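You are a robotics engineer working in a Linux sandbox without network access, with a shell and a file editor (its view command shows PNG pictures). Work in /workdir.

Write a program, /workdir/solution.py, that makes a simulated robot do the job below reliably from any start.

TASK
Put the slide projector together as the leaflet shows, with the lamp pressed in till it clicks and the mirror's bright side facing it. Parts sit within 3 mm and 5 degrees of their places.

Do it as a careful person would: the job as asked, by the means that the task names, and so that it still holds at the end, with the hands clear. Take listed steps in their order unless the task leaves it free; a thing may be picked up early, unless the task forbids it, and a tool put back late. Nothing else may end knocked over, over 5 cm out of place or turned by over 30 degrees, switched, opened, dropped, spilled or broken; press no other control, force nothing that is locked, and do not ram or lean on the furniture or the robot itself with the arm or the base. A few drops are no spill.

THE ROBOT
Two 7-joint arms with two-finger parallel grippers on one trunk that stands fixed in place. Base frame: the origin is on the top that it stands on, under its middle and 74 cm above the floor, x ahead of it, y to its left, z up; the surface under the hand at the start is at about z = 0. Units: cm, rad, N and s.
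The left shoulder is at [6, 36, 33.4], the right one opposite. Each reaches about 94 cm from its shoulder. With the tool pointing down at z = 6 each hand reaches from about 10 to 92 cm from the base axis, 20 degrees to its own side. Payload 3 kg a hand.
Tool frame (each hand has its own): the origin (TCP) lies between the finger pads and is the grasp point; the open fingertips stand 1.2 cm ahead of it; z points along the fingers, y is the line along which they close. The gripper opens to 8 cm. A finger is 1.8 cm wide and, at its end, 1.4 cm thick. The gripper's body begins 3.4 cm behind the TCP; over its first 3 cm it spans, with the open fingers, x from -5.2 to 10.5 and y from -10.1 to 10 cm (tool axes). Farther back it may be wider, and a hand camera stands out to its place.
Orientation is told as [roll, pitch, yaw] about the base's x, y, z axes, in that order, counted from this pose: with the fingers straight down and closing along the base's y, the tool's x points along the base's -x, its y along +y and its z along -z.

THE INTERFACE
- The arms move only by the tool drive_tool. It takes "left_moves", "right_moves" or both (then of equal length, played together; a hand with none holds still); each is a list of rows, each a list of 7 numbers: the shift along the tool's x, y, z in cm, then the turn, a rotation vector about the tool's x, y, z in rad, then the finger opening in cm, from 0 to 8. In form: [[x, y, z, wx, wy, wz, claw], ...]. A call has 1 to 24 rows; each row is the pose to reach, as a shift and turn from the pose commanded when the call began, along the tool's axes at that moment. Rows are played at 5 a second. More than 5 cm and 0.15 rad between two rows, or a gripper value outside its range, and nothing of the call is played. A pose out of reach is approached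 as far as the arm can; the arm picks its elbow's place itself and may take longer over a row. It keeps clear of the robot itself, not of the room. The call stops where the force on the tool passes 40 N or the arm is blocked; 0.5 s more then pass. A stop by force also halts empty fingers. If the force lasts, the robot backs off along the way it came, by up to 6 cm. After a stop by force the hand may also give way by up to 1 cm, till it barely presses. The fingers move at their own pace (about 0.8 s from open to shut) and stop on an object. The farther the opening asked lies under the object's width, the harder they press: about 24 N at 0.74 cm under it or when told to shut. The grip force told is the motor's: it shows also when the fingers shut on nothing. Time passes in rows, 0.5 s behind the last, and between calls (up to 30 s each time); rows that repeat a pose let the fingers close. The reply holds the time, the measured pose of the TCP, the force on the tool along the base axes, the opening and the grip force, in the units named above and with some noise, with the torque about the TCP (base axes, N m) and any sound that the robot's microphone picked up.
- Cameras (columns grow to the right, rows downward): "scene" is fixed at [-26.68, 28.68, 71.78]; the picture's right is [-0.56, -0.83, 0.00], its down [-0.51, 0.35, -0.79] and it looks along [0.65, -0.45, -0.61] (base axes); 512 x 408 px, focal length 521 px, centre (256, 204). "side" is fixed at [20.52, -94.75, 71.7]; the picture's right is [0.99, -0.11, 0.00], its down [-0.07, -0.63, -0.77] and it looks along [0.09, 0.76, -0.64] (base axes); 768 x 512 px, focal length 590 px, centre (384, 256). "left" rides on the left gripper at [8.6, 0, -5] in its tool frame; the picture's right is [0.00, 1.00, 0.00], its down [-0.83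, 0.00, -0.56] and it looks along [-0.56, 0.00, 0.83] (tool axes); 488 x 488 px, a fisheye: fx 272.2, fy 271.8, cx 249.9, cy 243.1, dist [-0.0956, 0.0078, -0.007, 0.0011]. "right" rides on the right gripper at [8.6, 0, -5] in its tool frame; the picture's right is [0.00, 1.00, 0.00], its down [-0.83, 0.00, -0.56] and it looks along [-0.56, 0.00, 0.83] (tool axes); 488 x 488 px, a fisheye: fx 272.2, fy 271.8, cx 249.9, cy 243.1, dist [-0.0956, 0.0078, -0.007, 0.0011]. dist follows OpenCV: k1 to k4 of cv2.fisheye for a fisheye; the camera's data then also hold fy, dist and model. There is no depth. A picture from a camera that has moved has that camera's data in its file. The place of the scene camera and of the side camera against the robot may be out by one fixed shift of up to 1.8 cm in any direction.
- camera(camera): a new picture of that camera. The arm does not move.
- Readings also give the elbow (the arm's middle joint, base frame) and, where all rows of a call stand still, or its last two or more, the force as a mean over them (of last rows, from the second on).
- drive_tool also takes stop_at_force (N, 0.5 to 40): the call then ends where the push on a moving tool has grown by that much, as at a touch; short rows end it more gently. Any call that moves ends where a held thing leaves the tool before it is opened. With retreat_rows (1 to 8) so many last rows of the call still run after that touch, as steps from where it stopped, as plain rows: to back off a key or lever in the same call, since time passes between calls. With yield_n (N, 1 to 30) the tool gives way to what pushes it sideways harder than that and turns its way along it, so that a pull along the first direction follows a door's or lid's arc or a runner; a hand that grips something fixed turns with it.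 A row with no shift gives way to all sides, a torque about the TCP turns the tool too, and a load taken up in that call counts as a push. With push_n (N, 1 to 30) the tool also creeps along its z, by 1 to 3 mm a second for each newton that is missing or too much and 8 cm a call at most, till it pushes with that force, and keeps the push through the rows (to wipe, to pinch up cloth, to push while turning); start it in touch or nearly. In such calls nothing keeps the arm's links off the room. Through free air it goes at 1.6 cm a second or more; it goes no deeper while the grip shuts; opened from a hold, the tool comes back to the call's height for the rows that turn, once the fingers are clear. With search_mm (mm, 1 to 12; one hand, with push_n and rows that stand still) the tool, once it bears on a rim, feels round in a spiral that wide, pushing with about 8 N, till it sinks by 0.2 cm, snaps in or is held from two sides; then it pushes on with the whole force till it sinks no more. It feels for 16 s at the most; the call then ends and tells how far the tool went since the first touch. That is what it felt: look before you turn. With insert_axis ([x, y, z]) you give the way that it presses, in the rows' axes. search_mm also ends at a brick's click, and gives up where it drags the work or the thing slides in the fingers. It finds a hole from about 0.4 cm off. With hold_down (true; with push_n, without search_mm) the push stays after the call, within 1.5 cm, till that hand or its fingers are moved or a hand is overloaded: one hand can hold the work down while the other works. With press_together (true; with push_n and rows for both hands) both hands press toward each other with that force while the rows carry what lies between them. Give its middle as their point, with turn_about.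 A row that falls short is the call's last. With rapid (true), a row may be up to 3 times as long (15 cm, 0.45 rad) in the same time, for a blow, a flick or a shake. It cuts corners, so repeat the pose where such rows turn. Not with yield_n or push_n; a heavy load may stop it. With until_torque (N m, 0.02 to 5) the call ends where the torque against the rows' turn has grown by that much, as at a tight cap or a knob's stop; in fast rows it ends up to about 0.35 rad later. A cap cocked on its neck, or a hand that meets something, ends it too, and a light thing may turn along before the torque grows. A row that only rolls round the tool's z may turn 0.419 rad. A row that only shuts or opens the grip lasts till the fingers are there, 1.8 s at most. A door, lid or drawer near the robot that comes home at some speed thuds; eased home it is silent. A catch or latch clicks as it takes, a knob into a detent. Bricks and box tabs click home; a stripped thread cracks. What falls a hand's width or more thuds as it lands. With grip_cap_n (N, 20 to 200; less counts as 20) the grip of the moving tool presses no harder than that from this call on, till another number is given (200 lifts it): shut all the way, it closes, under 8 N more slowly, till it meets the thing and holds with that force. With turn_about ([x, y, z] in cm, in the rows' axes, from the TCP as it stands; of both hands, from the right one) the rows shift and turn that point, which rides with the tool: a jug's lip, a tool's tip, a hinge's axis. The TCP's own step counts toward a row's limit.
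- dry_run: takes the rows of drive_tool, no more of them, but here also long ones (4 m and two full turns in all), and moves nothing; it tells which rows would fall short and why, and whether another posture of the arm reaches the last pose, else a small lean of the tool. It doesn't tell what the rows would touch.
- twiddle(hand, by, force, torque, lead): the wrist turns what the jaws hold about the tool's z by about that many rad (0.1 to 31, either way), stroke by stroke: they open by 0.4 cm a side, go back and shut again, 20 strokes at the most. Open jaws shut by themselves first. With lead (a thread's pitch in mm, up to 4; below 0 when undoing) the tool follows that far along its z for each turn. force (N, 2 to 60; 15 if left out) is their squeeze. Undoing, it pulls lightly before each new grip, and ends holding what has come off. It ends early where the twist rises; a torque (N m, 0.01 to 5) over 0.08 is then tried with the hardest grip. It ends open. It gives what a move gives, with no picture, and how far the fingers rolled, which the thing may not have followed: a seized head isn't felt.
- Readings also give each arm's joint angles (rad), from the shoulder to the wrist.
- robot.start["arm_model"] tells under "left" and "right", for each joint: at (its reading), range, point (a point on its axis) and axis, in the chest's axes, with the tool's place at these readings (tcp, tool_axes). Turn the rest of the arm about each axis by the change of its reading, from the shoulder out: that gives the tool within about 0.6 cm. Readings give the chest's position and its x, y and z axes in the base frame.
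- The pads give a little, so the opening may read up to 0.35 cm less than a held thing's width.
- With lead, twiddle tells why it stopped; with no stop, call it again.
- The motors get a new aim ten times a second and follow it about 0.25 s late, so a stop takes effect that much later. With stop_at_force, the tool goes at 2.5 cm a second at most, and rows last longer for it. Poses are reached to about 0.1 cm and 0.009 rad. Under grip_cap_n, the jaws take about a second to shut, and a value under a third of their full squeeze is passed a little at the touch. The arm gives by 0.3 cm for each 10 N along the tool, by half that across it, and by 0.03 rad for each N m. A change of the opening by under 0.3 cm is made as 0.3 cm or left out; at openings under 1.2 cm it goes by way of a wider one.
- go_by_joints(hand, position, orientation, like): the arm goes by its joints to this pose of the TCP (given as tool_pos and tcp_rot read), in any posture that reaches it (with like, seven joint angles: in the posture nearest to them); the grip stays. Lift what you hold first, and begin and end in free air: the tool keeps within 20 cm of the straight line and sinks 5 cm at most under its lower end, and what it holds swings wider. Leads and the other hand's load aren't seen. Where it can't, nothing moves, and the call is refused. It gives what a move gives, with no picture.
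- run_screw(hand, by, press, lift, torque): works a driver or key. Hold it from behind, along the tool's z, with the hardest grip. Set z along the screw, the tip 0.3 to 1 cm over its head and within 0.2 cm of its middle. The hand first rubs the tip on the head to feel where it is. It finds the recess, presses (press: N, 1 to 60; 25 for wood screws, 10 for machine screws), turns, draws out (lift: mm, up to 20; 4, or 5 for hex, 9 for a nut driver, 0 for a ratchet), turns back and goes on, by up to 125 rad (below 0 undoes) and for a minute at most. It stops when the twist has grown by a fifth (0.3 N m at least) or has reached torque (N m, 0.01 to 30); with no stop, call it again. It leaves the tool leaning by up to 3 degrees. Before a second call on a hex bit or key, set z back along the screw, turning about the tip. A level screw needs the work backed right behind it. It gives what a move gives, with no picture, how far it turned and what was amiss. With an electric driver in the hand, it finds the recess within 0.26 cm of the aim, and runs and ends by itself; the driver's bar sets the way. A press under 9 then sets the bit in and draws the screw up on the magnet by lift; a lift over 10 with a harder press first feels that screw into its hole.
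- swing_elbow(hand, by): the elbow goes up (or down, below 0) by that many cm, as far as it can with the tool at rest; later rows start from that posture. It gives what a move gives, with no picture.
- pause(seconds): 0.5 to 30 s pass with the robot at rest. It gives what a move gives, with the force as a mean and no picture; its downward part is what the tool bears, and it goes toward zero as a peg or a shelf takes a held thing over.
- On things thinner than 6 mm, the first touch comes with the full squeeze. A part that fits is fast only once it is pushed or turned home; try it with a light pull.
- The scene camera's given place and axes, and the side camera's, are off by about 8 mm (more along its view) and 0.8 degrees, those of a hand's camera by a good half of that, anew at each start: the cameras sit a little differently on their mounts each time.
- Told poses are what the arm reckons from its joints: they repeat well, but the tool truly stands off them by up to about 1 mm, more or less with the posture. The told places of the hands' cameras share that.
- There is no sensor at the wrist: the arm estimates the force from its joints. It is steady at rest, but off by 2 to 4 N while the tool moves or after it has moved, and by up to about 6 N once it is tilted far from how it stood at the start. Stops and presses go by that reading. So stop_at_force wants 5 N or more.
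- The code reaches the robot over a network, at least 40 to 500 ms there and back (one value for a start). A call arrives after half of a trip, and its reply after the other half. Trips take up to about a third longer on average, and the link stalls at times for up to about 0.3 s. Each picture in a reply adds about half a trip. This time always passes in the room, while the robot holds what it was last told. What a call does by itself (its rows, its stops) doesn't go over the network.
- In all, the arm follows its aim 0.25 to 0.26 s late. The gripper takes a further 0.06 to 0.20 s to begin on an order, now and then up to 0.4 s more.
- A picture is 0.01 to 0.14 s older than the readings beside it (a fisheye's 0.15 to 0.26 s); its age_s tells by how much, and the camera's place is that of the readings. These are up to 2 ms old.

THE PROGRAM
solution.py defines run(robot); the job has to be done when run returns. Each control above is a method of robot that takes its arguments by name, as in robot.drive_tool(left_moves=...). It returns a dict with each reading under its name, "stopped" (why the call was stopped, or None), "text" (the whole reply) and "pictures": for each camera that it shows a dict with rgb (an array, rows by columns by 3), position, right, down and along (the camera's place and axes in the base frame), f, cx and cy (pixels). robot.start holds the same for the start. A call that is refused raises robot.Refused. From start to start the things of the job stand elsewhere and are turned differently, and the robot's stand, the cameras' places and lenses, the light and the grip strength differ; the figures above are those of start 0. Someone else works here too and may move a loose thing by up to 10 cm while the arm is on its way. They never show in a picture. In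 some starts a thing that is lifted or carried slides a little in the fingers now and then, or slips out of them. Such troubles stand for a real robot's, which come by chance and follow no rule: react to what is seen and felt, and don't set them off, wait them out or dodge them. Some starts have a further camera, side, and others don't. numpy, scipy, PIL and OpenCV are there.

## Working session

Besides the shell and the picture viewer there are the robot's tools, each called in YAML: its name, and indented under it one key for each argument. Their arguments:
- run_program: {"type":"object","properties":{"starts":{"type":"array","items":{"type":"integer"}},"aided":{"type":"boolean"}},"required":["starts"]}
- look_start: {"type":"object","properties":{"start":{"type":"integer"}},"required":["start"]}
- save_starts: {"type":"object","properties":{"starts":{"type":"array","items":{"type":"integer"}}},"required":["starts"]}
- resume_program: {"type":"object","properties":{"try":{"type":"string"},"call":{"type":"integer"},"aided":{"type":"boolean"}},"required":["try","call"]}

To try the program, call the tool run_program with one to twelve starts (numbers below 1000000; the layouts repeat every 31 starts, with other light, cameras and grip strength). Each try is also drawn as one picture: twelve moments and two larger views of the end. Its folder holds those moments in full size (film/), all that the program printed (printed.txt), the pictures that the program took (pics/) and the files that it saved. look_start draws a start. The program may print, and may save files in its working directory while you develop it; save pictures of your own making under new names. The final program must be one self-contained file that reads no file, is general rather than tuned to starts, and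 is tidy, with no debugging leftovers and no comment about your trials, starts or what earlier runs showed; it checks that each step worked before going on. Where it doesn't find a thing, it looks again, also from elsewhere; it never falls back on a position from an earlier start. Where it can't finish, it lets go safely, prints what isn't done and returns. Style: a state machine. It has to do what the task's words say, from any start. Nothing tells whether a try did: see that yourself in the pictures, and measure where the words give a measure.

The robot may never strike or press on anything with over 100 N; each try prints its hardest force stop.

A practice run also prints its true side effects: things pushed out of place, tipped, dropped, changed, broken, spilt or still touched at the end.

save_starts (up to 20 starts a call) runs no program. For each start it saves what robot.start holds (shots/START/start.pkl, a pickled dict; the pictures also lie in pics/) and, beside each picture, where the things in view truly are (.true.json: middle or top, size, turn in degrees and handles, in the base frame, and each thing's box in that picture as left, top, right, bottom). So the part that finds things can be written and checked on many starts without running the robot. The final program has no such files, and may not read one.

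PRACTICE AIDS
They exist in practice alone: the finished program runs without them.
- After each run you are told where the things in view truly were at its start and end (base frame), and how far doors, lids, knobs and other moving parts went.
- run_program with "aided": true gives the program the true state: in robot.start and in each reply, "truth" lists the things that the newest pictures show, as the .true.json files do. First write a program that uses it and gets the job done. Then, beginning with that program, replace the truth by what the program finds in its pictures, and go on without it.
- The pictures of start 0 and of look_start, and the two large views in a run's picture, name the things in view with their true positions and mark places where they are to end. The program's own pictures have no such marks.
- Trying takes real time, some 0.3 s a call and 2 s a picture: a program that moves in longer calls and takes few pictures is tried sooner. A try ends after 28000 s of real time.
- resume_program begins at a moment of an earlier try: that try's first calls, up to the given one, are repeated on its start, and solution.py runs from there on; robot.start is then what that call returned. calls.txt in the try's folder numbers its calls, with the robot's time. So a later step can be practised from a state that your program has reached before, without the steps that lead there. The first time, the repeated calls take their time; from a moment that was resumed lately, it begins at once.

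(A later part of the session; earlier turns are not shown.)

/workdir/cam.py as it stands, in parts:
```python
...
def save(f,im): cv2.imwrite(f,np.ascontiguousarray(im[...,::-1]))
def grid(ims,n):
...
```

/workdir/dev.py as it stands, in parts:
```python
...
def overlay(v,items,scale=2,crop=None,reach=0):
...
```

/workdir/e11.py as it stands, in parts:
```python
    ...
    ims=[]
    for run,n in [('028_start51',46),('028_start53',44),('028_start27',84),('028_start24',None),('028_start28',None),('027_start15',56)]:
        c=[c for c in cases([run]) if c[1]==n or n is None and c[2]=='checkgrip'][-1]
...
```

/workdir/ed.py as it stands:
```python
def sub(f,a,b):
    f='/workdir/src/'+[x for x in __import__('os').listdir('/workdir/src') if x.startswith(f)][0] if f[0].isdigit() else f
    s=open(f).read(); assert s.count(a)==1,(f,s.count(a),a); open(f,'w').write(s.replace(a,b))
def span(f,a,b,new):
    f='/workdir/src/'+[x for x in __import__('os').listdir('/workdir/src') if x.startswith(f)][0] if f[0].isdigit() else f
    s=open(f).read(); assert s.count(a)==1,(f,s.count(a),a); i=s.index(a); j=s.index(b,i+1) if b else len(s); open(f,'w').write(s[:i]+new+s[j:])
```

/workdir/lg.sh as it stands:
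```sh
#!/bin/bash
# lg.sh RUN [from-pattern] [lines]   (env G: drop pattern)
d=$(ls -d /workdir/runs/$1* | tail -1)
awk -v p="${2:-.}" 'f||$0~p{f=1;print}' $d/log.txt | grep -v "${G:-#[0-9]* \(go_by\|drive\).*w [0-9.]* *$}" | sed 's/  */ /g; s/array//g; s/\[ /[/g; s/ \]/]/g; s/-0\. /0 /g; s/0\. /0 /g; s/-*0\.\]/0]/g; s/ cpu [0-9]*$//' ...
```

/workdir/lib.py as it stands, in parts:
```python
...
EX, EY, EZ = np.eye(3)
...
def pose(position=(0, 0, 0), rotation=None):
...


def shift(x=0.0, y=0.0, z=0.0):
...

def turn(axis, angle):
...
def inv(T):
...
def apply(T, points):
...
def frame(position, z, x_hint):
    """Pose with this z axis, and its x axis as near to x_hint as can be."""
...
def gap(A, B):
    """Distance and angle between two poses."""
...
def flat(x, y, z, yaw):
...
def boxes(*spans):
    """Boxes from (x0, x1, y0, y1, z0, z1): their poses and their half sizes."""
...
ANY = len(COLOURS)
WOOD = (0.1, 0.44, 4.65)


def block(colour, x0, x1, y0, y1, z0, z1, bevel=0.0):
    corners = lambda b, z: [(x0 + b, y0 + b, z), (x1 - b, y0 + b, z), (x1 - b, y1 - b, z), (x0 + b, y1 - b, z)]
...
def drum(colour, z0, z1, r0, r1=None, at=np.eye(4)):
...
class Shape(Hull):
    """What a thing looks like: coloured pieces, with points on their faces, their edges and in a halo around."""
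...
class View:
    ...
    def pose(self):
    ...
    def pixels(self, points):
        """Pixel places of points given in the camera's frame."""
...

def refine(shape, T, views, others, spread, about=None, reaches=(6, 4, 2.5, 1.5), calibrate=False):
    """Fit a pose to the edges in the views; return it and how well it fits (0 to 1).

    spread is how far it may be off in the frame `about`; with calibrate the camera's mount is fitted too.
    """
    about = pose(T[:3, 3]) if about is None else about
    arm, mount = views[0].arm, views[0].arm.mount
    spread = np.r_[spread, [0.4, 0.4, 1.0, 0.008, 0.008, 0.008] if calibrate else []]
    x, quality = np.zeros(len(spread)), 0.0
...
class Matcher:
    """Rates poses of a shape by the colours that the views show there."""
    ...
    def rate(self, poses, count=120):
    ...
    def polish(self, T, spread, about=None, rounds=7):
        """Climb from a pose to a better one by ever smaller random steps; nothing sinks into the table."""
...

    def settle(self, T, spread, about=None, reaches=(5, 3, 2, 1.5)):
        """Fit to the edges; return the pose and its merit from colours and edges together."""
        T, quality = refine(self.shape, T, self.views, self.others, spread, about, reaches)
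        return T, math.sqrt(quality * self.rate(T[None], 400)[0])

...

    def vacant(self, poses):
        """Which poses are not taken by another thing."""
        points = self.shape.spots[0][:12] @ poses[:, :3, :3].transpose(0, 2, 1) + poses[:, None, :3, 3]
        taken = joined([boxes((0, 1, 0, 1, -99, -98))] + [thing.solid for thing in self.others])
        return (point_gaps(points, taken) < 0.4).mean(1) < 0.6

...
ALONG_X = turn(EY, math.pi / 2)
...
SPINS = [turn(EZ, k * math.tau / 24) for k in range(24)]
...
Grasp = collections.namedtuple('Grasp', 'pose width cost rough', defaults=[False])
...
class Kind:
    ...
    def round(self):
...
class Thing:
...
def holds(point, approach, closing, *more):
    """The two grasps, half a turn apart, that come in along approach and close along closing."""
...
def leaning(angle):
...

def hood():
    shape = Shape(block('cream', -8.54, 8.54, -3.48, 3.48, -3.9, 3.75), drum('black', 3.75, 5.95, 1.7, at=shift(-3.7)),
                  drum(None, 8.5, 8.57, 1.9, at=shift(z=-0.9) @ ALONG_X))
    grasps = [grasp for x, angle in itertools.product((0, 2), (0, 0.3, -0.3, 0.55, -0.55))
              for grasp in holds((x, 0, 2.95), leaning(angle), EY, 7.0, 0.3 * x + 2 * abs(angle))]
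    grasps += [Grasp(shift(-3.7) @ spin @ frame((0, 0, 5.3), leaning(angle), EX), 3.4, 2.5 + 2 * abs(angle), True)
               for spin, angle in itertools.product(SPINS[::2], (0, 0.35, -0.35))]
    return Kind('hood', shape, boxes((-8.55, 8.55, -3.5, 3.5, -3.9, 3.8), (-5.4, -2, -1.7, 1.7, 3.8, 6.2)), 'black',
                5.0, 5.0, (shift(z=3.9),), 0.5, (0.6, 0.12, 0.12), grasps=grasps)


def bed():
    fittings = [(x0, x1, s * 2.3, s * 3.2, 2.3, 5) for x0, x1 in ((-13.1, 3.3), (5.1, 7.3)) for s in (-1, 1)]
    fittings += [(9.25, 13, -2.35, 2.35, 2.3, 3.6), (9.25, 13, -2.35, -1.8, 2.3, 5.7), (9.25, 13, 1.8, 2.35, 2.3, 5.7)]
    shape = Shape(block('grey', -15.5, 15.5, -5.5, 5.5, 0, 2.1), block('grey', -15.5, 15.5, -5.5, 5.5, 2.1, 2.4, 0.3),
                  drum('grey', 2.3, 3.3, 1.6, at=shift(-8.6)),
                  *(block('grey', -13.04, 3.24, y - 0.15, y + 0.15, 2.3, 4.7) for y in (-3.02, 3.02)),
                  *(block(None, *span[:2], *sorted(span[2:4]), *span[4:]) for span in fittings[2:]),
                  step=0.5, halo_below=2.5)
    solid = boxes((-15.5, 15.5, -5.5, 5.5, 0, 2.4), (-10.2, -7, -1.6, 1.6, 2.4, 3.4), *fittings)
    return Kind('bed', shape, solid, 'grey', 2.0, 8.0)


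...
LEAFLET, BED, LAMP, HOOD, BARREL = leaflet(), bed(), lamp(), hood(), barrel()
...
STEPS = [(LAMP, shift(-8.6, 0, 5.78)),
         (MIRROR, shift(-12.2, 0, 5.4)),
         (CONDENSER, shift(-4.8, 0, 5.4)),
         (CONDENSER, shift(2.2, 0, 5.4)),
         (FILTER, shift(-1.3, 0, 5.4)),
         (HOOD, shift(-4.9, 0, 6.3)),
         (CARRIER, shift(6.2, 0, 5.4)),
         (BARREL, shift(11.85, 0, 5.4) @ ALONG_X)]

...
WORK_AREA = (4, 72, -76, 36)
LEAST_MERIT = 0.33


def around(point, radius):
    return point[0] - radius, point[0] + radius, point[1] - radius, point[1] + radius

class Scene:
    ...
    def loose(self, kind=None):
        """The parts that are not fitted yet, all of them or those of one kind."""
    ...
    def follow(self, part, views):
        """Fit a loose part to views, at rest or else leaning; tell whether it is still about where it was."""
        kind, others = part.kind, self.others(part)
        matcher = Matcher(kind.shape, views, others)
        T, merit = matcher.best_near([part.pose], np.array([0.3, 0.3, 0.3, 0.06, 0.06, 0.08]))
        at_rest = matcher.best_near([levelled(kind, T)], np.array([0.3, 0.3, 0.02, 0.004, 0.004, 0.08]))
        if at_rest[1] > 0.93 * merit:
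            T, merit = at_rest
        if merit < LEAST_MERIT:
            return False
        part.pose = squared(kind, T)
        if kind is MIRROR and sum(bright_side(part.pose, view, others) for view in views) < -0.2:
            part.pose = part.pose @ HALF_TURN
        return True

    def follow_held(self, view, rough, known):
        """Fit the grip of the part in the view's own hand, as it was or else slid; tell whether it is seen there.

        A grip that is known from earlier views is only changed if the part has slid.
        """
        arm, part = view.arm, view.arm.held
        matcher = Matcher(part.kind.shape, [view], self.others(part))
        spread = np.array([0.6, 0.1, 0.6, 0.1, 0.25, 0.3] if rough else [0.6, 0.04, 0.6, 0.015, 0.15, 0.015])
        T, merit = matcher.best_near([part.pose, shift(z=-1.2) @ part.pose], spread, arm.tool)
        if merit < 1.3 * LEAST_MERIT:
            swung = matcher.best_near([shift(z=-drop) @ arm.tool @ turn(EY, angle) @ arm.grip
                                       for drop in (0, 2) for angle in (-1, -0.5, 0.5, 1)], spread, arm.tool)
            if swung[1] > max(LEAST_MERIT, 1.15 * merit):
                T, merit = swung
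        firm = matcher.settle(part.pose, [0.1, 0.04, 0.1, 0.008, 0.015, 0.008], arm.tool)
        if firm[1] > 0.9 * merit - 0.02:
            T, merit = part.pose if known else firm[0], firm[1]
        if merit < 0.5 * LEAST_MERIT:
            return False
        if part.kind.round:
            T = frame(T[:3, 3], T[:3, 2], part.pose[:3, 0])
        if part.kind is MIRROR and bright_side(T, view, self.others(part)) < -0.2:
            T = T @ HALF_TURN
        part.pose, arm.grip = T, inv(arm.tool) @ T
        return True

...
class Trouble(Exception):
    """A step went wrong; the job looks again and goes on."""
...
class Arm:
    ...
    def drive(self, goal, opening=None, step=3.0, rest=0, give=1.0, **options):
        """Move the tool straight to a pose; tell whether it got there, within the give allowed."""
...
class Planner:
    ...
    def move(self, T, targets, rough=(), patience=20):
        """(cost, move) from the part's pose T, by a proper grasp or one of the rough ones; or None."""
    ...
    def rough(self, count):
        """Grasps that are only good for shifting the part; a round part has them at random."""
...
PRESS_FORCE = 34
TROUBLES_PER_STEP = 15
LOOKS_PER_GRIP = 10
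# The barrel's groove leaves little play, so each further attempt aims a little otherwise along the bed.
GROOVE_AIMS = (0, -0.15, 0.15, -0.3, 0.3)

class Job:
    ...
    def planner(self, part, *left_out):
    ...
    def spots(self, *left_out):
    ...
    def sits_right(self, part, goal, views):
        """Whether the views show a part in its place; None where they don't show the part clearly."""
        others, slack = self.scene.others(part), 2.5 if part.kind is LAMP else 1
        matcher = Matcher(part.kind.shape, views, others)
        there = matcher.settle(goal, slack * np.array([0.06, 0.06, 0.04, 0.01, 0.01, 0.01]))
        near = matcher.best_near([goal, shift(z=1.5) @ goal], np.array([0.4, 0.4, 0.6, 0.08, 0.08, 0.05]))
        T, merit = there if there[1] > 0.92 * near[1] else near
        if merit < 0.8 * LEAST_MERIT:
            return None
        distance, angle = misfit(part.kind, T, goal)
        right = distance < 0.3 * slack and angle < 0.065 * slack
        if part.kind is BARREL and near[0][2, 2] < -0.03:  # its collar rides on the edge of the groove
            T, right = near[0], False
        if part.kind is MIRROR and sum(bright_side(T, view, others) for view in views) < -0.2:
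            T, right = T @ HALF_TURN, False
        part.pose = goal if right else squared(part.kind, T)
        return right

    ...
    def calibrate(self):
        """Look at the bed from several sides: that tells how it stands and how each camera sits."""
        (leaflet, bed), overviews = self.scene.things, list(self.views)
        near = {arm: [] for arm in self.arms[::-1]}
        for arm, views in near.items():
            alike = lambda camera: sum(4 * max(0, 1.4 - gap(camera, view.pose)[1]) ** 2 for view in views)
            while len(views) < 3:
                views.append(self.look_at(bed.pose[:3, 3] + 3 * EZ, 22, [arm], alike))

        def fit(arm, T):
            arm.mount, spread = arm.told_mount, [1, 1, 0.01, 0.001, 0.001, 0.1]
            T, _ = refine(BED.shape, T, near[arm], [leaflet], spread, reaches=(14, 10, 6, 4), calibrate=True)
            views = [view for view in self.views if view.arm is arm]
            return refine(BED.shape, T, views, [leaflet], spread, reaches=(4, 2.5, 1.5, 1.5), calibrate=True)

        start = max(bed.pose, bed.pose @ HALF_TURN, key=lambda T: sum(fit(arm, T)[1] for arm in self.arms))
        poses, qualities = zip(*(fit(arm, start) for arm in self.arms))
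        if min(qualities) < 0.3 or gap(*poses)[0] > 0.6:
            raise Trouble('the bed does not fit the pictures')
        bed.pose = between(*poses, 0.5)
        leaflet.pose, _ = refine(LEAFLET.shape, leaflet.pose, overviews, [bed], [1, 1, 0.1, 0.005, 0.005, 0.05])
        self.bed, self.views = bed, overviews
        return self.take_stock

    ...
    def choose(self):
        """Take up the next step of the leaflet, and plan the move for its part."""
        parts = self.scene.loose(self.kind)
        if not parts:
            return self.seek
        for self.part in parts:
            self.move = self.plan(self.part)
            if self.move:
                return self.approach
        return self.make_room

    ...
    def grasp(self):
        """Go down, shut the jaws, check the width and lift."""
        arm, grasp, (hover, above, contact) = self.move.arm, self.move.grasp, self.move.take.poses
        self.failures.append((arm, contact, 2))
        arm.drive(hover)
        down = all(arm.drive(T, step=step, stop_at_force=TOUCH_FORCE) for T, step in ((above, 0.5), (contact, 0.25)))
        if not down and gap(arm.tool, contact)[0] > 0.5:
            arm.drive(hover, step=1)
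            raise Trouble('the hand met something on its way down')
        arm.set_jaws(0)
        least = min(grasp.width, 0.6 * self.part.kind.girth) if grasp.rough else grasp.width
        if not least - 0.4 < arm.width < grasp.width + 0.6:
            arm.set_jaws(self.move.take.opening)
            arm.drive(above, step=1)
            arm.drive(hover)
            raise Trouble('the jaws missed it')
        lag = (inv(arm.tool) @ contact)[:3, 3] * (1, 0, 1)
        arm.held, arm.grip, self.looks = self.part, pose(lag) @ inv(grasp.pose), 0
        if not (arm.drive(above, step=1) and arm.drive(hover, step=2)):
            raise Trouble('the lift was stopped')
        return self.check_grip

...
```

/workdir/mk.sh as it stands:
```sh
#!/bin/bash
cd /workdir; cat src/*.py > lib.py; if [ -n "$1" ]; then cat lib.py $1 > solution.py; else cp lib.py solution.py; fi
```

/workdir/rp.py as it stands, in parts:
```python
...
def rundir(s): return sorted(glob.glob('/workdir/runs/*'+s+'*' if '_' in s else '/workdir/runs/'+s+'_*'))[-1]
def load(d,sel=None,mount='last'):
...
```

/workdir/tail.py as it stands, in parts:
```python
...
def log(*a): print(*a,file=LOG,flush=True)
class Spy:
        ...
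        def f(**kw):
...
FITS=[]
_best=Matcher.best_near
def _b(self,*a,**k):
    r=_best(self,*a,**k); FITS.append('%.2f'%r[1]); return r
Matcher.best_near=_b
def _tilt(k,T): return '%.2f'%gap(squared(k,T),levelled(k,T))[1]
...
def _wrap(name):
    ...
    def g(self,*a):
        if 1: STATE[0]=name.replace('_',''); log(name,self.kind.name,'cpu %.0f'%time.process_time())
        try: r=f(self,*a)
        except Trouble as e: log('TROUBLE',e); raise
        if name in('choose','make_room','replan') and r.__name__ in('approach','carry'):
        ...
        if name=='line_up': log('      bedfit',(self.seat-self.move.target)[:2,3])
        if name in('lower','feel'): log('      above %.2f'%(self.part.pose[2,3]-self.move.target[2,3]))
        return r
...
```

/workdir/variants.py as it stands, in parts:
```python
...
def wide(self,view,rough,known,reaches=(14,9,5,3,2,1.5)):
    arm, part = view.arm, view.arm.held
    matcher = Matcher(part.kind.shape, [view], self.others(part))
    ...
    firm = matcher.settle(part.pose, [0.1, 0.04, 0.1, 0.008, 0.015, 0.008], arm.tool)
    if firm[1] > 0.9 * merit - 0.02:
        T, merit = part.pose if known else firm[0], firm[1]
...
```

```bash
cd /workdir; rm runs/020*/cal.pkl runs/021*/cal.pkl; python - <<'E'
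from ed import *
span('28',"        T, merit = matcher.best_near([part.pose, shift(z=-1.2) @ part.pose], spread, arm.tool)","        if firm[1] > 0.9","""        starts = [shift(z=-drop) @ arm.tool @ turn(EY, angle) @ arm.grip for drop, angle in SLIDES]
        fits = matcher.fits_near(starts, spread, arm.tool, CLOSE_UP)
        T, merit = max(fits, key=lambda fit: fit[1] * (1 - 0.06 * min(2, gap(fit[0], part.pose)[0])))
        firm = matcher.settle(part.pose, [0.1, 0.04, 0.1, 0.008, 0.015, 0.008], arm.tool, CLOSE_UP[1:])
""")
sub('28',"LEAST_MERIT = 0.33\n","""LEAST_MERIT = 0.33
# How a held part may have slid down and swung between the fingers, and how far off its edges may then be (px).
SLIDES = [(0, 0), (1.2, 0), (0, 0.25), (0, -0.25), *itertools.product((0, 2), (-1, -0.5, 0.5, 1))]
CLOSE_UP = (14, 9, 5, 3, 2, 1.5)
""")
span('20',"    def settle(self, T, spread, about=None, reaches=(5, 3, 2, 1.5)):","    def vacant","""    def settle(self, T, spread, about=None, reaches=REACHES):
        \"\"\"Fit to the edges; return the pose and its merit from colours and edges together.\"\"\"
        T, quality = refine(self.shape, T, self.views, self.others, spread, about, reaches)
        return T, math.sqrt(quality * self.rate(T[None], 400)[0])

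    def fits_near(self, starts, spread, about=None, reaches=REACHES):
        \"\"\"The fits, each with its merit, from some poses, each taken as it is and polished.\"\"\"
        starts = [*starts, *(self.polish(T, spread, about) for T in starts)]
        return [self.settle(T, spread, about, reaches) for T in starts]

    def best_near(self, starts, spread):
        return max(self.fits_near(starts, np.array(spread)), key=lambda fit: fit[1])

""")
sub('20',"WOOD = (0.1, 0.44, 4.65)\n","WOOD = (0.1, 0.44, 4.65)\n# Edges are sought within so many pixels of where they are expected, round by round.\nREACHES = (5, 3, 2, 1.5)\n")
sub('20',"about=None, reaches=(6, 4, 2.5, 1.5), calibrate=False)","about=None, reaches=REACHES, calibrate=False)")
sub('28',"np.array([0.3, 0.3, 0.3, 0.06, 0.06, 0.08]))","[0.3, 0.3, 0.3, 0.06, 0.06, 0.08])")
sub('28',"np.array([0.3, 0.3, 0.02, 0.004, 0.004, 0.08]))","[0.3, 0.3, 0.02, 0.004, 0.004, 0.08])")
sub('40',"np.array([0.4, 0.4, 0.6, 0.08, 0.08, 0.05]))","[0.4, 0.4, 0.6, 0.08, 0.08, 0.05])")
sub('40',"[1, 1, 0.1, 0.005, 0.005, 0.05])","[1, 1, 0.1, 0.005, 0.005, 0.05],\n                                 reaches=(6, 4, 2.5, 1.5))")
sub('tail.py',"""_best=Matcher.best_near
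def _b(self,*a,**k):
    r=_best(self,*a,**k); FITS.append('%.2f'%r[1]); return r
Matcher.best_near=_b""","""_best=Matcher.fits_near
def _b(self,*a,**k):
    r=_best(self,*a,**k); FITS.append('%.2f'%max(f[1] for f in r)); return r
Matcher.fits_near=_b""")
E
./mk.sh tail.py; cat > e16.py <<'E'
from rp import *
A,V=load(rundir('028_start25'),[31,32,33,39])
others=[t for t in V[0].things if t.kind is not HOOD]
best=None
for s in(1,-1):
    T=flat(52.6-1.15*.987*s*0,-62.9,3.5,math.radians(-99))@turn(EX,s*math.pi/2)@shift(z=-1.15)
    T,m=Matcher(HOOD.shape,V[:3],others).best_near([T],[.5,.5,.1,.02,.02,.05]); print(s,m,T[:3,3],T[:3,2])
    if not best or m>best[1]: best=T,m
T=best[0]; ims=[]
for v in V[1:]:
    im=overlay(v,[Thing(HOOD,T)],2,(T[:3,3],170)); 
    for x in range(-8,9):
        for z in range(-3,4):
            y=3.48*np.sign(T[2,1]); u=v.pixels(apply(inv(v.pose)@T,(x,y,z)))*2-(v.pixels(apply(inv(v.pose),T[:3,3]))*2).astype(int)+340
            cv2.circle(im,tuple(u.astype(int)),2,(255,0,0) if x==0 or z==0 else (0,0,255),-1)
    ims.append(im)
save('view/sheet.png',grid(ims,3))
E
OMP_NUM_THREADS=1 python e16.py
```

```text
1 0.5608130093373058 [ 51.432 -62.858   3.531] [-0.987  0.158 -0.008]
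-1 0.6781661100799451 [ 51.582 -62.882   3.527] [ 0.987 -0.159  0.006]
```

View /workdir/view/sheet.png

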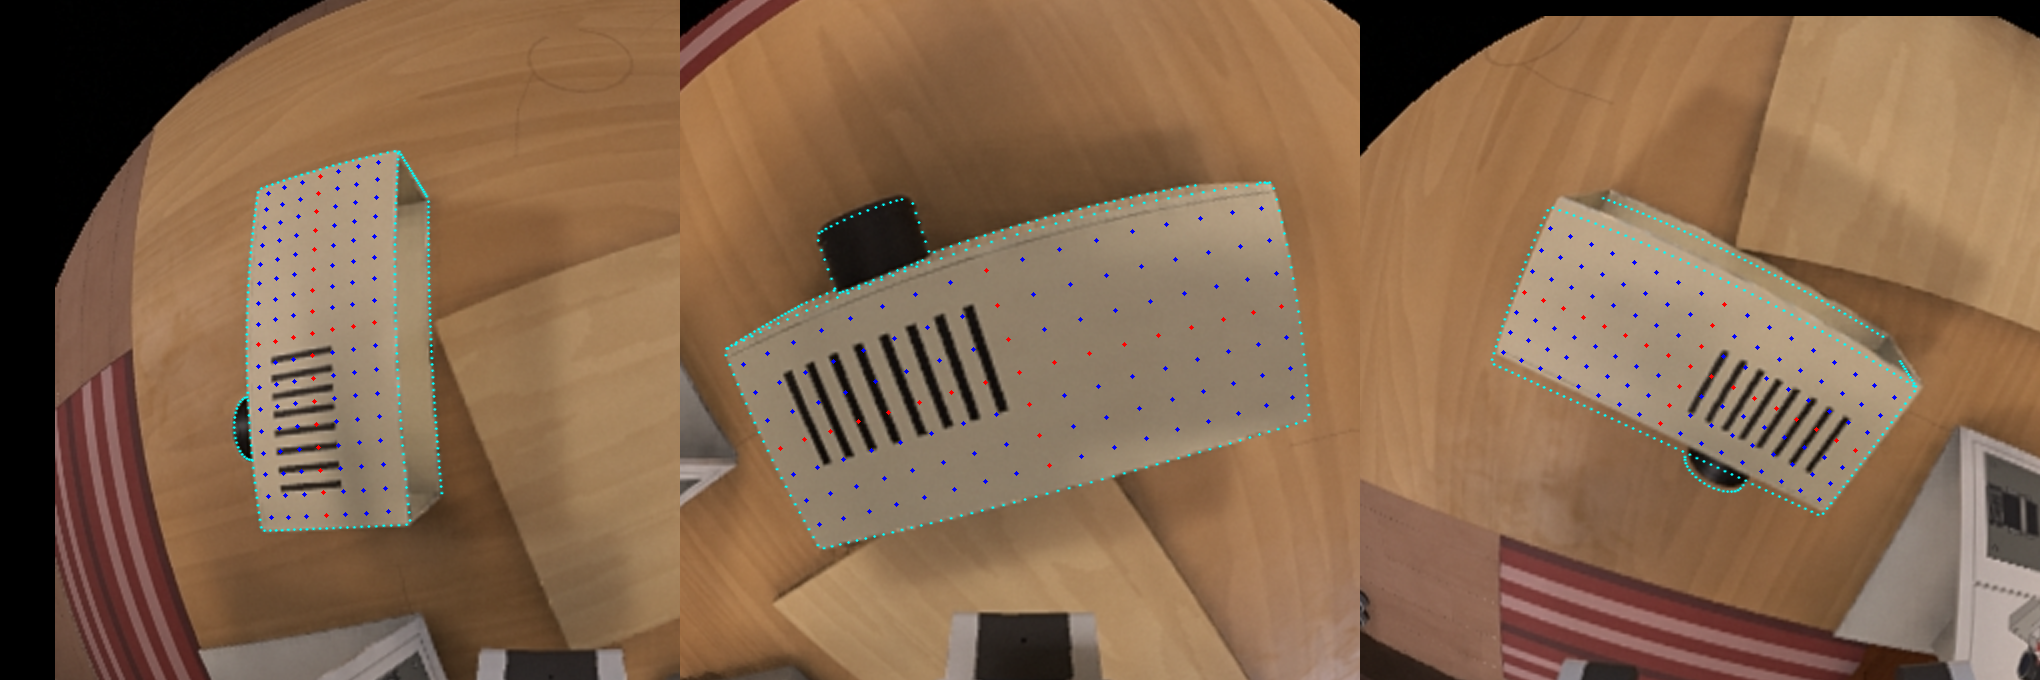

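```bash
cd /workdir; python - <<'E'
from ed import *
span('25',"def hood():","def bed():",'''def hood():
    shape = Shape(block('cream', -8.54, 8.54, -3.48, 3.48, -3.9, 3.75), drum('black', 3.75, 6, 1.7, at=shift(-3.7)),
                  drum(None, 8.5, 8.57, 1.9, at=shift(z=-0.9) @ ALONG_X), block(None, -6.9, -0.7, -3.5, 3.5, -1, 2.3))
    grasps = [grasp for x, angle in itertools.product((0, 2), (0, 0.3, -0.3, 0.55, -0.55))
              for grasp in holds((x, 0, 2.95), leaning(angle), EY, 7.0, 0.3 * x + 2 * abs(angle))]
    for spin, angle in itertools.product(SPINS[::2], (0, 0.35, -0.35, 0.65, -0.65, 0.9, -0.9)):
        chimney = shift(-3.7) @ spin @ frame((0, 0, 5.3 + 0.25 * abs(angle)), leaning(angle), EX)
        grasps.append(Grasp(chimney, 3.4, 2.5 + abs(angle), True))
    rests = shift(z=3.9), *(shift(z=3.5) @ turn(EX, side * math.pi / 2) for side in (1, -1))
    return Kind('hood', shape, boxes((-8.55, 8.55, -3.5, 3.5, -3.9, 3.8), (-5.4, -2, -1.7, 1.7, 3.8, 6.2)), 'black',
                5.0, 5.0, rests, 0.5, (0.6, 0.12, 0.12), grasps=grasps)


''')
sub('40',"""            arm.drive(hover)
            raise Trouble('the jaws missed it')""","""            arm.drive(hover)
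            self.scene.things.remove(self.part)
            raise Trouble('the jaws missed it')""")
sub('40',"""        if not parts:
            return self.seek""","""        if len(parts) < sum(kind is self.kind and not done for (kind, _), done in zip(STEPS, self.fitted)):
            return self.seek""")
sub('40',"TROUBLES_PER_STEP = 15","TROUBLES_PER_STEP = 25")
E
./mk.sh tail.py; cat > e17.py <<'E'
from rp import *
ims=[]
for run in('028_start24','028_start51','027_start15','028_start28'):
    A,V=load(rundir(run),list(range(4,10))+[11,12,13,14,15,16,17,18,19,20]); B=[t.pose for t in V[-1].things if t.kind is BED][0]
    V=sorted(V,key=lambda v:(lambda e:abs(e[0]-10.8)+.2*abs(e[1])+.3*e[2])(apply(inv(B),v.pose[:3,3])))
    v=V[0]; print(v.n,apply(inv(B),v.pose[:3,3]))
    for z in(3.6,5.7):
        xs=np.arange(8,14.5,.02); ys=np.arange(-3,3,.02); P=np.stack([*np.meshgrid(xs,ys),np.full((len(ys),len(xs)),z)],-1)
        u=v.pixels(apply(inv(v.pose)@B,P.reshape(-1,3))).reshape(len(ys),len(xs),2).astype(np.float32)
        im=cv2.remap(v.rgb,u,None,cv2.INTER_CUBIC).clip(0,255).astype(np.uint8)
        for x in range(9,15): cv2.line(im,(round((x-8)/.02),0),(round((x-8)/.02),20),(255,0,0)); cv2.putText(im,str(x),(round((x-8)/.02),32),0,.4,(255,255,0))
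        for x in(10.3,10.8,11.3): cv2.line(im,(round((x-8)/.02),140),(round((x-8)/.02),160),(0,255,255))
        ims.append(im)
save('view/sheet.png',grid(ims[::2]+ims[1::2],4))
E
OMP_NUM_THREADS=1 python e17.py
```

```text
6 [ 1.934  0.371 25.07 ]
4 [ 0.854  1.321 23.732]
4 [-0.451  1.005 24.898]
5 [ 0.793  0.738 25.209]
```

View /workdir/view/sheet.png

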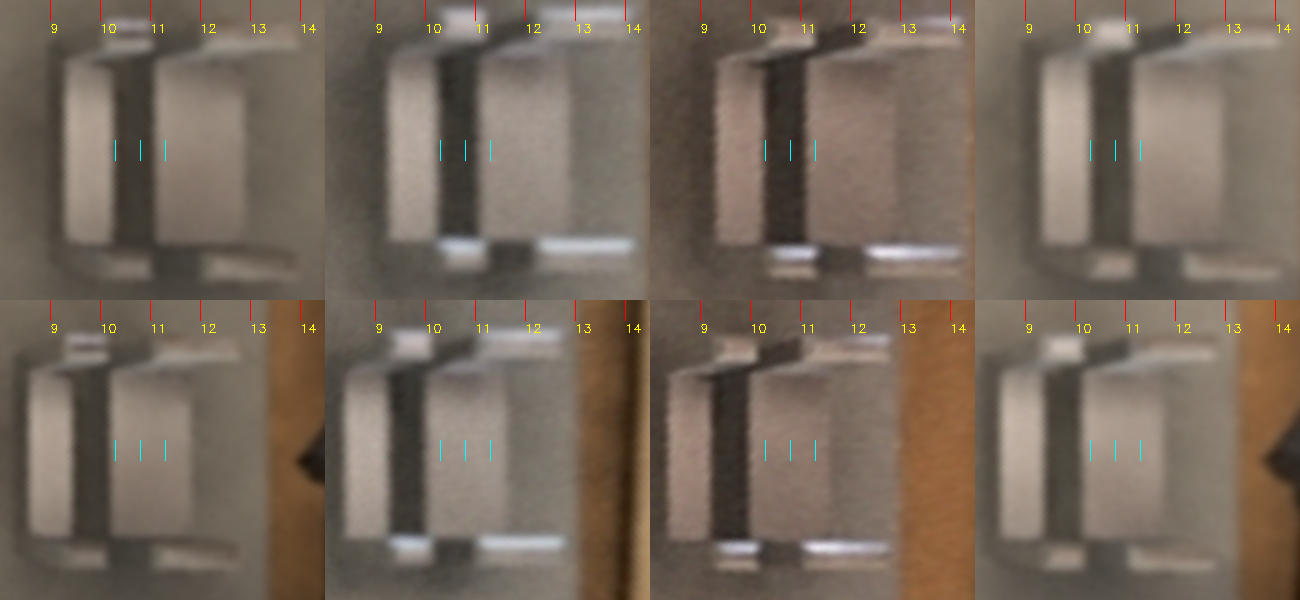

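```bash
cd /workdir; python - <<'E'
from ed import *
sub('25',"shift(11.85, 0, 5.4)","shift(11.83, 0, 5.4)")
sub('40',"GROOVE_AIMS = (0, -0.15, 0.15, -0.3, 0.3)","GROOVE_AIMS = (0, 0.12, -0.12, 0.24, -0.24)")
sub('tail.py',"if name in('lower','feel'): log('      above %.2f'%(self.part.pose[2,3]-self.move.target[2,3]))","if name in('lower','feel'): log('      above %.2f'%(self.part.pose[2,3]-self.move.target[2,3]),(self.part.pose-self.seat)[:2,3])")
E
./mk.sh tail.py; python -c "import solution"
```

```text
(no output)
```

run_program:
  starts: [25,27,51,53,0,1]
  aided: true

```text
start 25: the program ran to its end; ended at 526 s after 289 calls; force stops 0; side effects: none; picture: runs/029_start25/film.png
truly, at the start (base frame, cm): lamp mirror middle [41.1, 5.9, 4.3], turned -92.0 degrees; condenser lens middle [40.8, -2.1, 4.3], turned -92.0 degrees; heat filter middle [32.1, 6.2, 4.3], turned -92.0 degrees; condenser lens middle [31.8, -1.8, 4.3], turned -92.0 degrees; slide carrier middle [22.8, -1.5, 4.3], turned -92.0 degrees; lens barrel middle [16.7, -47.4, 2.6], turned -68.0 degrees; lamp hood middle [42.2, -58.5, 5.8], turned -76.0 degrees; projector lamp middle [18.4, 14.9, 1.3], turned 126.0 degrees; projector hood board middle [30.9, -55.4, 1.7], turned -81.0 degrees; projector bed middle [33.7, -25.0, 2.9], turned -90.0 degrees; projector leaflet middle [60.8, -26.1, 13.3], turned -88.0 degrees; projector glass board middle [31.9, 2.2, 1.1], turned -92.0 degrees
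truly, at the end (base frame, cm): lamp mirror middle [33.7, -12.8, 5.9], turned -90.0 degrees; condenser lens middle [33.7, -20.2, 5.9], turned -90.0 degrees; heat filter middle [33.7, -23.7, 5.9], turned -90.0 degrees; condenser lens middle [33.7, -27.2, 5.9], turned -90.0 degrees; slide carrier middle [33.6, -31.2, 5.9], turned -90.0 degrees; lens barrel middle [33.7, -36.9, 5.4], turned -90.0 degrees; lamp hood middle [33.8, -20.0, 7.5], turned -90.0 degrees; projector lamp middle [33.7, -16.4, 5.8], turned -89.0 degrees
lamp: fitted
mirror: it lies otherwise than planned for
mirror: fitted
condenser: fitted
condenser: fitted
heat filter: fitted
hood: fitted
slide carrier: fitted
lens barrel: fitted
The projector is assembled.

start 27: the program ran to its end; ended at 716 s after 349 calls; force stops 0; side effects: none; picture: runs/029_start27/film.png
truly, at the start (base frame, cm): lamp mirror middle [41.3, 6.4, 4.3], turned -93.0 degrees; condenser lens middle [40.8, -1.6, 4.3], turned -93.0 degrees; heat filter middle [32.3, 6.9, 4.3], turned -93.0 degrees; condenser lens middle [31.9, -1.1, 4.3], turned -93.0 degrees; slide carrier middle [22.9, -0.5, 4.3], turned -93.0 degrees; lens barrel middle [17.6, -44.7, 2.7], turned 122.0 degrees; lamp hood middle [20.9, -61.0, 5.8], turned -7.0 degrees; projector lamp middle [46.2, -21.1, 1.3], turned -2.0 degrees; projector leaflet middle [60.2, -25.0, 13.3], turned -90.0 degrees; projector bed middle [33.7, -25.0, 2.9], turned -90.0 degrees; projector hood board middle [31.2, -56.0, 1.7], turned -101.0 degrees; projector glass board middle [32.1, 2.9, 1.1], turned -93.0 degrees
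truly, at the end (base frame, cm): lamp mirror middle [33.6, -12.8, 5.9], turned -90.0 degrees; condenser lens middle [33.7, -20.2, 5.9], turned -90.0 degrees; heat filter middle [33.7, -23.7, 5.9], turned -90.0 degrees; condenser lens middle [33.6, -27.2, 5.9], turned -90.0 degrees; slide carrier middle [33.6, -31.2, 5.9], turned -90.0 degrees; lens barrel middle [33.7, -36.9, 5.4], turned -90.0 degrees; lamp hood middle [33.6, -20.1, 7.5], turned -90.0 degrees; projector lamp middle [33.7, -16.4, 5.8], turned 41.0 degrees
truly, parts that move: record player platter turns from 0 (shut) to 360 (open) degrees: -0 at the start, -0 to -0 on the way, -0 at the end
lamp: fitted
mirror: it lies otherwise than planned for
mirror: fitted
condenser: fitted
condenser: fitted
heat filter: fitted
hood: the right arm finds no clear way
hood: fitted
slide carrier: fitted
lens barrel: fitted
The projector is assembled.

start 51: the program ran to its end; ended at 510 s after 295 calls; force stops 0; side effects: none; picture: runs/029_start51/film.png
truly, at the start (base frame, cm): lamp mirror middle [41.5, 5.8, 4.3], turned -96.0 degrees; condenser lens middle [40.7, -2.2, 4.3], turned -96.0 degrees; heat filter middle [32.6, 6.7, 4.3], turned -96.0 degrees; condenser lens middle [31.8, -1.3, 4.3], turned -96.0 degrees; slide carrier middle [22.8, -0.4, 4.3], turned -96.0 degrees; lens barrel middle [18.7, -18.0, 2.1], turned 28.0 degrees; lamp hood middle [32.3, -64.2, 5.7], turned 4.0 degrees; projector lamp middle [15.6, 17.4, 1.3], turned -70.0 degrees; projector hood board middle [33.5, -53.0, 1.7], turned -87.0 degrees; projector bed middle [33.7, -25.0, 2.9], turned -90.0 degrees; projector glass board middle [32.2, 2.7, 1.1], turned -96.0 degrees; projector leaflet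 middle [61.3, -26.6, 13.3], turned -89.0 degrees
truly, at the end (base frame, cm): lamp mirror middle [33.6, -12.8, 5.9], turned -90.0 degrees; condenser lens middle [33.7, -20.2, 5.9], turned -90.0 degrees; heat filter middle [33.6, -23.7, 5.9], turned -90.0 degrees; condenser lens middle [33.6, -27.2, 5.9], turned -90.0 degrees; slide carrier middle [33.7, -31.2, 5.9], turned -90.0 degrees; lens barrel middle [33.7, -36.9, 5.4], turned -90.0 degrees; lamp hood middle [33.6, -20.1, 7.5], turned -90.0 degrees; projector lamp middle [33.7, -16.4, 5.8], turned 142.0 degrees
truly, parts that move: record player platter turns from 0 (shut) to 360 (open) degrees: -0 at the start, -0 to -0 on the way, -0 at the end
lamp: fitted
mirror: fitted
condenser: fitted
condenser: fitted
heat filter: fitted
hood: fitted
slide carrier: fitted
lens barrel: fitted
The projector is assembled.

start 53: the program ran to its end; ended at 524 s after 280 calls; force stops 0; side effects: none; picture: runs/029_start53/film.png
truly, at the start (base frame, cm): lamp mirror middle [41.1, 10.9, 4.3], turned -100.0 degrees; condenser lens middle [39.8, 3.0, 4.3], turned -100.0 degrees; heat filter middle [32.2, 12.4, 4.3], turned -100.0 degrees; condenser lens middle [30.9, 4.5, 4.3], turned -100.0 degrees; slide carrier middle [22.0, 6.0, 4.3], turned -100.0 degrees; lens barrel middle [19.3, -44.9, 2.9], turned 70.0 degrees; lamp hood middle [41.2, -51.1, 5.8], turned -174.0 degrees; projector lamp middle [24.2, -9.5, 1.3], turned -122.0 degrees; projector leaflet middle [60.8, -19.1, 13.3], turned -92.0 degrees; projector hood board middle [31.4, -52.1, 1.7], turned -96.0 degrees; projector bed middle [33.7, -20.0, 2.9], turned -90.0 degrees; record player platter middle [98.5, 31.0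, 12.7], turned to -0.0 degrees (shut 0.0, open 360.0); projector glass board middle [31.6, 8.4, 1.1], turned -100.0 degrees
truly, at the end (base frame, cm): lamp mirror middle [33.7, -7.8, 5.9], turned -90.0 degrees; condenser lens middle [33.7, -15.2, 5.9], turned -90.0 degrees; heat filter middle [33.7, -18.7, 5.9], turned -90.0 degrees; condenser lens middle [33.7, -22.2, 5.9], turned -90.0 degrees; slide carrier middle [33.6, -26.2, 5.9], turned -90.0 degrees; lens barrel middle [33.7, -31.8, 5.4], turned -90.0 degrees; lamp hood middle [33.7, -15.1, 7.5], turned -90.0 degrees; projector lamp middle [33.7, -11.4, 5.8], turned 1.0 degrees
truly, parts that move: record player platter turns from 0 (shut) to 360 (open) degrees: -0 at the start, -0 to -0 on the way, -0 at the end
lamp: fitted
mirror: fitted
condenser: fitted
condenser: fitted
heat filter: fitted
hood: fitted
slide carrier: fitted
lens barrel: fitted
The projector is assembled.

start 0: the program ran to its end; ended at 553 s after 320 calls; force stops 0; side effects: none; picture: runs/029_start0/film.png
truly, at the start (base frame, cm): lamp mirror middle [34.5, 12.5, 4.3], turned -85.0 degrees; condenser lens middle [35.2, 4.6, 4.3], turned -85.0 degrees; heat filter middle [25.6, 11.7, 4.3], turned -85.0 degrees; condenser lens middle [26.3, 3.7, 4.3], turned -85.0 degrees; slide carrier middle [17.3, 2.9, 4.3], turned -85.0 degrees; lens barrel middle [34.7, -40.3, 2.9], turned 0.0 degrees; lamp hood middle [39.7, -53.9, 5.8], turned -161.0 degrees; projector lamp middle [43.3, 9.4, 1.3], turned -129.0 degrees; projector leaflet middle [55.5, -21.5, 13.3], turned -91.0 degrees; projector hood board middle [28.6, -47.5, 1.7], turned -91.0 degrees; projector glass board middle [25.9, 7.7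, 1.1], turned -85.0 degrees; projector bed middle [28.7, -20.0, 2.9], turned -90.0 degrees
truly, at the end (base frame, cm): lamp mirror middle [28.7, -7.8, 5.9], turned -90.0 degrees; condenser lens middle [28.6, -22.2, 5.9], turned -90.0 degrees; heat filter middle [28.6, -18.7, 5.9], turned -90.0 degrees; condenser lens middle [28.6, -15.2, 5.9], turned -90.0 degrees; slide carrier middle [28.7, -26.2, 5.9], turned -90.0 degrees; lens barrel middle [28.7, -31.9, 5.4], turned -90.0 degrees; lamp hood middle [28.7, -15.2, 7.5], turned -90.0 degrees; projector lamp middle [28.7, -11.4, 5.8], turned 17.0 degrees
truly, parts that move: record player platter turns from 0 (shut) to 360 (open) degrees: -0 at the start, -0 to -0 on the way, -0 at the end
lamp: it hung badly and was laid down
lamp: fitted
mirror: fitted
condenser: fitted
condenser: fitted
heat filter: fitted
hood: fitted
slide carrier: fitted
lens barrel: fitted
The projector is assembled.

start 1: the program ran to its end; ended at 565 s after 300 calls; force stops 0; side effects: none; picture: runs/029_start1/film.png
truly, at the start (base frame, cm): lamp mirror middle [41.8, 17.5, 4.3], turned -88.0 degrees; condenser lens middle [42.0, 9.5, 4.3], turned -88.0 degrees; heat filter middle [32.8, 17.2, 4.3], turned -88.0 degrees; condenser lens middle [33.0, 9.2, 4.3], turned -88.0 degrees; slide carrier middle [24.1, 8.9, 4.3], turned -88.0 degrees; lens barrel middle [26.9, -36.5, 2.9], turned 102.0 degrees; lamp hood middle [42.0, -50.5, 5.8], turned 169.0 degrees; projector lamp middle [17.5, 7.2, 2.0], turned -176.0 degrees; projector leaflet middle [60.4, -14.3, 13.3], turned -92.0 degrees; projector glass board middle [32.9, 13.2, 1.1], turned -88.0 degrees; projector bed middle [33.7, -15.0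, 2.9], turned -90.0 degrees; projector hood board middle [31.2, -44.2, 1.7], turned -92.0 degrees
truly, at the end (base frame, cm): lamp mirror middle [33.7, -2.8, 5.9], turned -90.0 degrees; condenser lens middle [33.7, -10.2, 5.9], turned -90.0 degrees; heat filter middle [33.7, -13.7, 5.9], turned -90.0 degrees; condenser lens middle [33.7, -17.2, 5.9], turned -90.0 degrees; slide carrier middle [33.7, -21.2, 5.9], turned -90.0 degrees; lens barrel middle [33.7, -26.9, 5.4], turned -90.0 degrees; lamp hood middle [33.7, -10.0, 7.5], turned -90.0 degrees; projector lamp middle [33.7, -6.4, 5.8], turned 52.0 degrees
lamp: fitted
mirror: fitted
condenser: fitted
condenser: fitted
heat filter: fitted
hood: fitted
slide carrier: fitted
lens barrel: fitted
The projector is assembled.
```

```bash
cd /workdir; grep -h -A0 "above" runs/029*/log.txt | sed 's/  */ /g; s/above//' | tr -d '\n'; echo; grep -h bedfit runs/029*/log.txt | sed 's/  */ /g; s/bedfit//' | tr -d '\n'; echo; ./lg.sh 029_start27 "choose hood" 22; ./lg.sh 029_start0 "choose lamp" 24
```

```text
  0.07 [-0.01 -0.03]--  0.02 [ 0.03 -0.05]--  0.02 [-0.01 -0.04]--  -0.01 [ 0.04 -0.05]--  -0.02 [ 0.04 -0.04]--  0.03 [0.03 0.03]--  0.03 [ 0.05 -0.05]--  -0.02 [ 0.09 -0.08]--  0.00 [0.03 0.05]--  0.00 [0.02 0.04]--  0.18 [ 0.04 -0.05]--  0.12 [ 0.03 -0.03]--  0.02 [-0.01 -0.08]--  0.02 [ 0.06 -0.08]--  0.04 [-0.05 -0.13]--  0.01 [0.06 0.02]--  0.04 [ 0.04 -0.03]--  0.06 [-0.03 -0.07]--  0.05 [-0.01 -0.06]--  0.05 [ 0. -0.06]--  -0.02 [ 0.01 -0.06]--  0.01 [ 0.03 -0.05]--  -0.02 [-0. -0.04]--  0.01 [ 0.01 -0.07]--  0.01 [ 0.02 -0.02]--  0.06 [0.06 0.04]--  -0.01 [-0.01 -0.02]--  0.04 [0.01 0. ]--  0.02 [ 0.06 -0.02]--  0.03 [ 0.05 -0.02]--  0.23 [ 0.05 -0.04]--  -0.09 [ 0.04 -0.02]--  0.02 [ 0.02 -0.01]--  0.02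 [ 0.05 -0.04]--  0.00 [ 0.01 -0.03]--  0.03 [ 0.06 -0.04]--  0.10 [0.07 0.06]--  0.03 [-0. -0.04]--  0.01 [ 0.03 -0.04]--  -0.04 [-0. 0.]--  0.02 [0.02 0.08]--  0.02 [0.01 0.08]--  0.04 [-0.04 0. ]--  0.01 [-0.02 -0.06]--  -0.00 [ 0.02 -0.13]--  -0.01 [-0.03 -0.09]--  0.05 [-0.02 -0.11]--  0.03 [-0.01 0.04]--  0.02 [ 0.02 -0.08]--  -0.01 [ 0.06 -0.09]--  -0.01 [0.05 0.09]--  -0.01 [0.05 0.09]--  -0.02 [ 0.05 -0.06]--  0.05 [-0.01 -0.04]--  0.08 [ 0.06 -0.03]--  0.03 [-0.01 -0. ]--  0.09 [0.02 0.03]--  0.09 [-0. 0.02]--  0.04 [-0. -0.02]--  -0.12 [ 0.1 -0.01]--  0.06 [0.05 0.02]--  0.06 [0.04 0.02]
  [ 0.03 -0. ]  [-0.05 0. ]  [-0.02 0. ]  [-0.04 0. ]  [-0.04 -0. ]  [0. 0.]  [0.01 0. ]  [0.02 0. ]  [ 0.02 -0. ]  [-0.05 -0. ]  [-0.07 -0. ]  [-0.07 -0. ]  [-0.04 -0. ]  [-0.01 -0. ]  [-0.06 -0. ]  [-0.11 -0. ]  [ 0.16 -0. ]  [-0.05 0. ]  [-0.01 0. ]  [-0.02 0. ]  [-0.02 -0. ]  [-0.02 -0. ]  [ 0.01 -0. ]  [ 0.13 -0. ]  [0.2 0. ]  [-0.02 -0. ]  [0.01 0. ]  [-0.02 -0. ]  [ 0.02 -0. ]  [0. 0.]  [0.04 0. ]  [0.06 0. ]  [ 0.07 -0. ]  [0.04 0. ]  [ 0.08 -0. ]  [0.05 0. ]  [ 0.06 -0. ]  [0. 0.]  [0.05 0. ]  [-0.02 0. ]  [0.1 0. ]  [ 0.02 -0. ]  [-0.01 -0. ]  [0.01 0. ]  [-0.04 -0. ]  [-0.05 -0. ]  [-0.02 -0. ]  [0.04 0. ]
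choose hood
 move hood right relay w 7.0 [2. 0 2.95] [-0.3 0 -0.96] take [22.81 -61.35 7.54] [-0.32 -0.04 -0.95] 8.0 put [58. 8.97 6.85] [0 -0.3 -0.96] 8
approach hood
 view 34
 follow hood True 0.58 0.57 [20.85 -60.88 4.71] tilt 0.00 moved 0.49 0.08
grasp hood
check_grip hood
 view 35
 held True 0.57 0.57 [0.03 0.11 -0.07 0 0 0]
carry hood
TROUBLE the right arm finds no clear way
recover hood
check_grip hood
 view 36
 held True 0.58 0.58 [0 0.01 -0.01 0 0 0]
carry hood
check_grip hood
 view 37
 held True 0.57 0.57 [0 0 0 0 0 0]
lower hood
 #228 drive r t469 [58.2 9.1 6.82] F [0 0 0] w 6.95 TOUCH 
 above 0.10 [0.07 0.06]
choose lamp
 move lamp left relay w 4.0 rough [-0.6 -0.03 -0.32] [0.89 0.27 0.37] take [43.51 9.1 1.91] [-0.44 0.13 -0.89] 5.8 put [52.32 12.02 1.9] [-0.37 -0.27 -0.89] 5.0
approach lamp
 view 10
 bright 0.00
 follow mirror True 0.53 0.51 [34.47 12.53 3.8] tilt 0.00 moved 0.14 0.01
 follow heat filter True 0.64 0.62 [25.51 11.72 3.8] tilt 0.00 moved 0.16 0.01
 follow condenser False 0.26 0.25 [35.29 4.66 3.57] tilt 0.03 moved 0.00 0.00
 follow condenser True 0.36 0.35 [26.25 3.78 3.81] tilt 0.00 moved 0.19 0.03
 follow lamp True 0.61 0.60 [43.29 9.4 1.3] tilt 0.00 moved 0.06 0.01
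 search condenser 0.27 (([27.36, 4.34, 5.22]), ([-0.21, 0.98, -0.03])) 1s
grasp lamp
check_grip lamp
 view 11
 held True 0.21 0.57 [0.52 -0.01 -0.21 0.16 0.19 -0.46]
replan lamp
set_down lamp
TROUBLE it hung badly and was laid down
recover lamp
choose lamp
seek lamp
 view 12
 search lamp 0.59 (([51.03, 12.21, 1.26]), ([-0.9 , 0.43, 0.01])) 2s
 view 13
```

```bash
cd /workdir; cat tail.py > tail_t.py; cat >> tail_t.py <<'E'
_choose=Job.choose; PH=[0]
def choose(self):
    if PH[0]==0:
        for k in range(5): self.fitted[k]=Thing(STEPS[k][0],np.eye(4),True)
        self.part=self.scene.loose(HOOD)[0]; pl=self.planner(self.part)
        rests=[(0.02*gap(T,self.part.pose)[0],T) for T in pl.rests(self.spots(self.part)) if abs(T[2,2])<.1]
        self.move=pl.move(self.part.pose,rests,pl.rough(0))[1]._replace(final=False); PH[0]=1; log('TOPPLE',self.move.target[:3])
        return self.approach
    if PH[0]==1:
        PH[0]=2
        if self.part in self.scene.things: self.scene.things.remove(self.part)
    if self.step>5: return self.finish
    return _choose(self)
Job.choose=choose
E
./mk.sh tail_t.py
```

```text
(no output)
```

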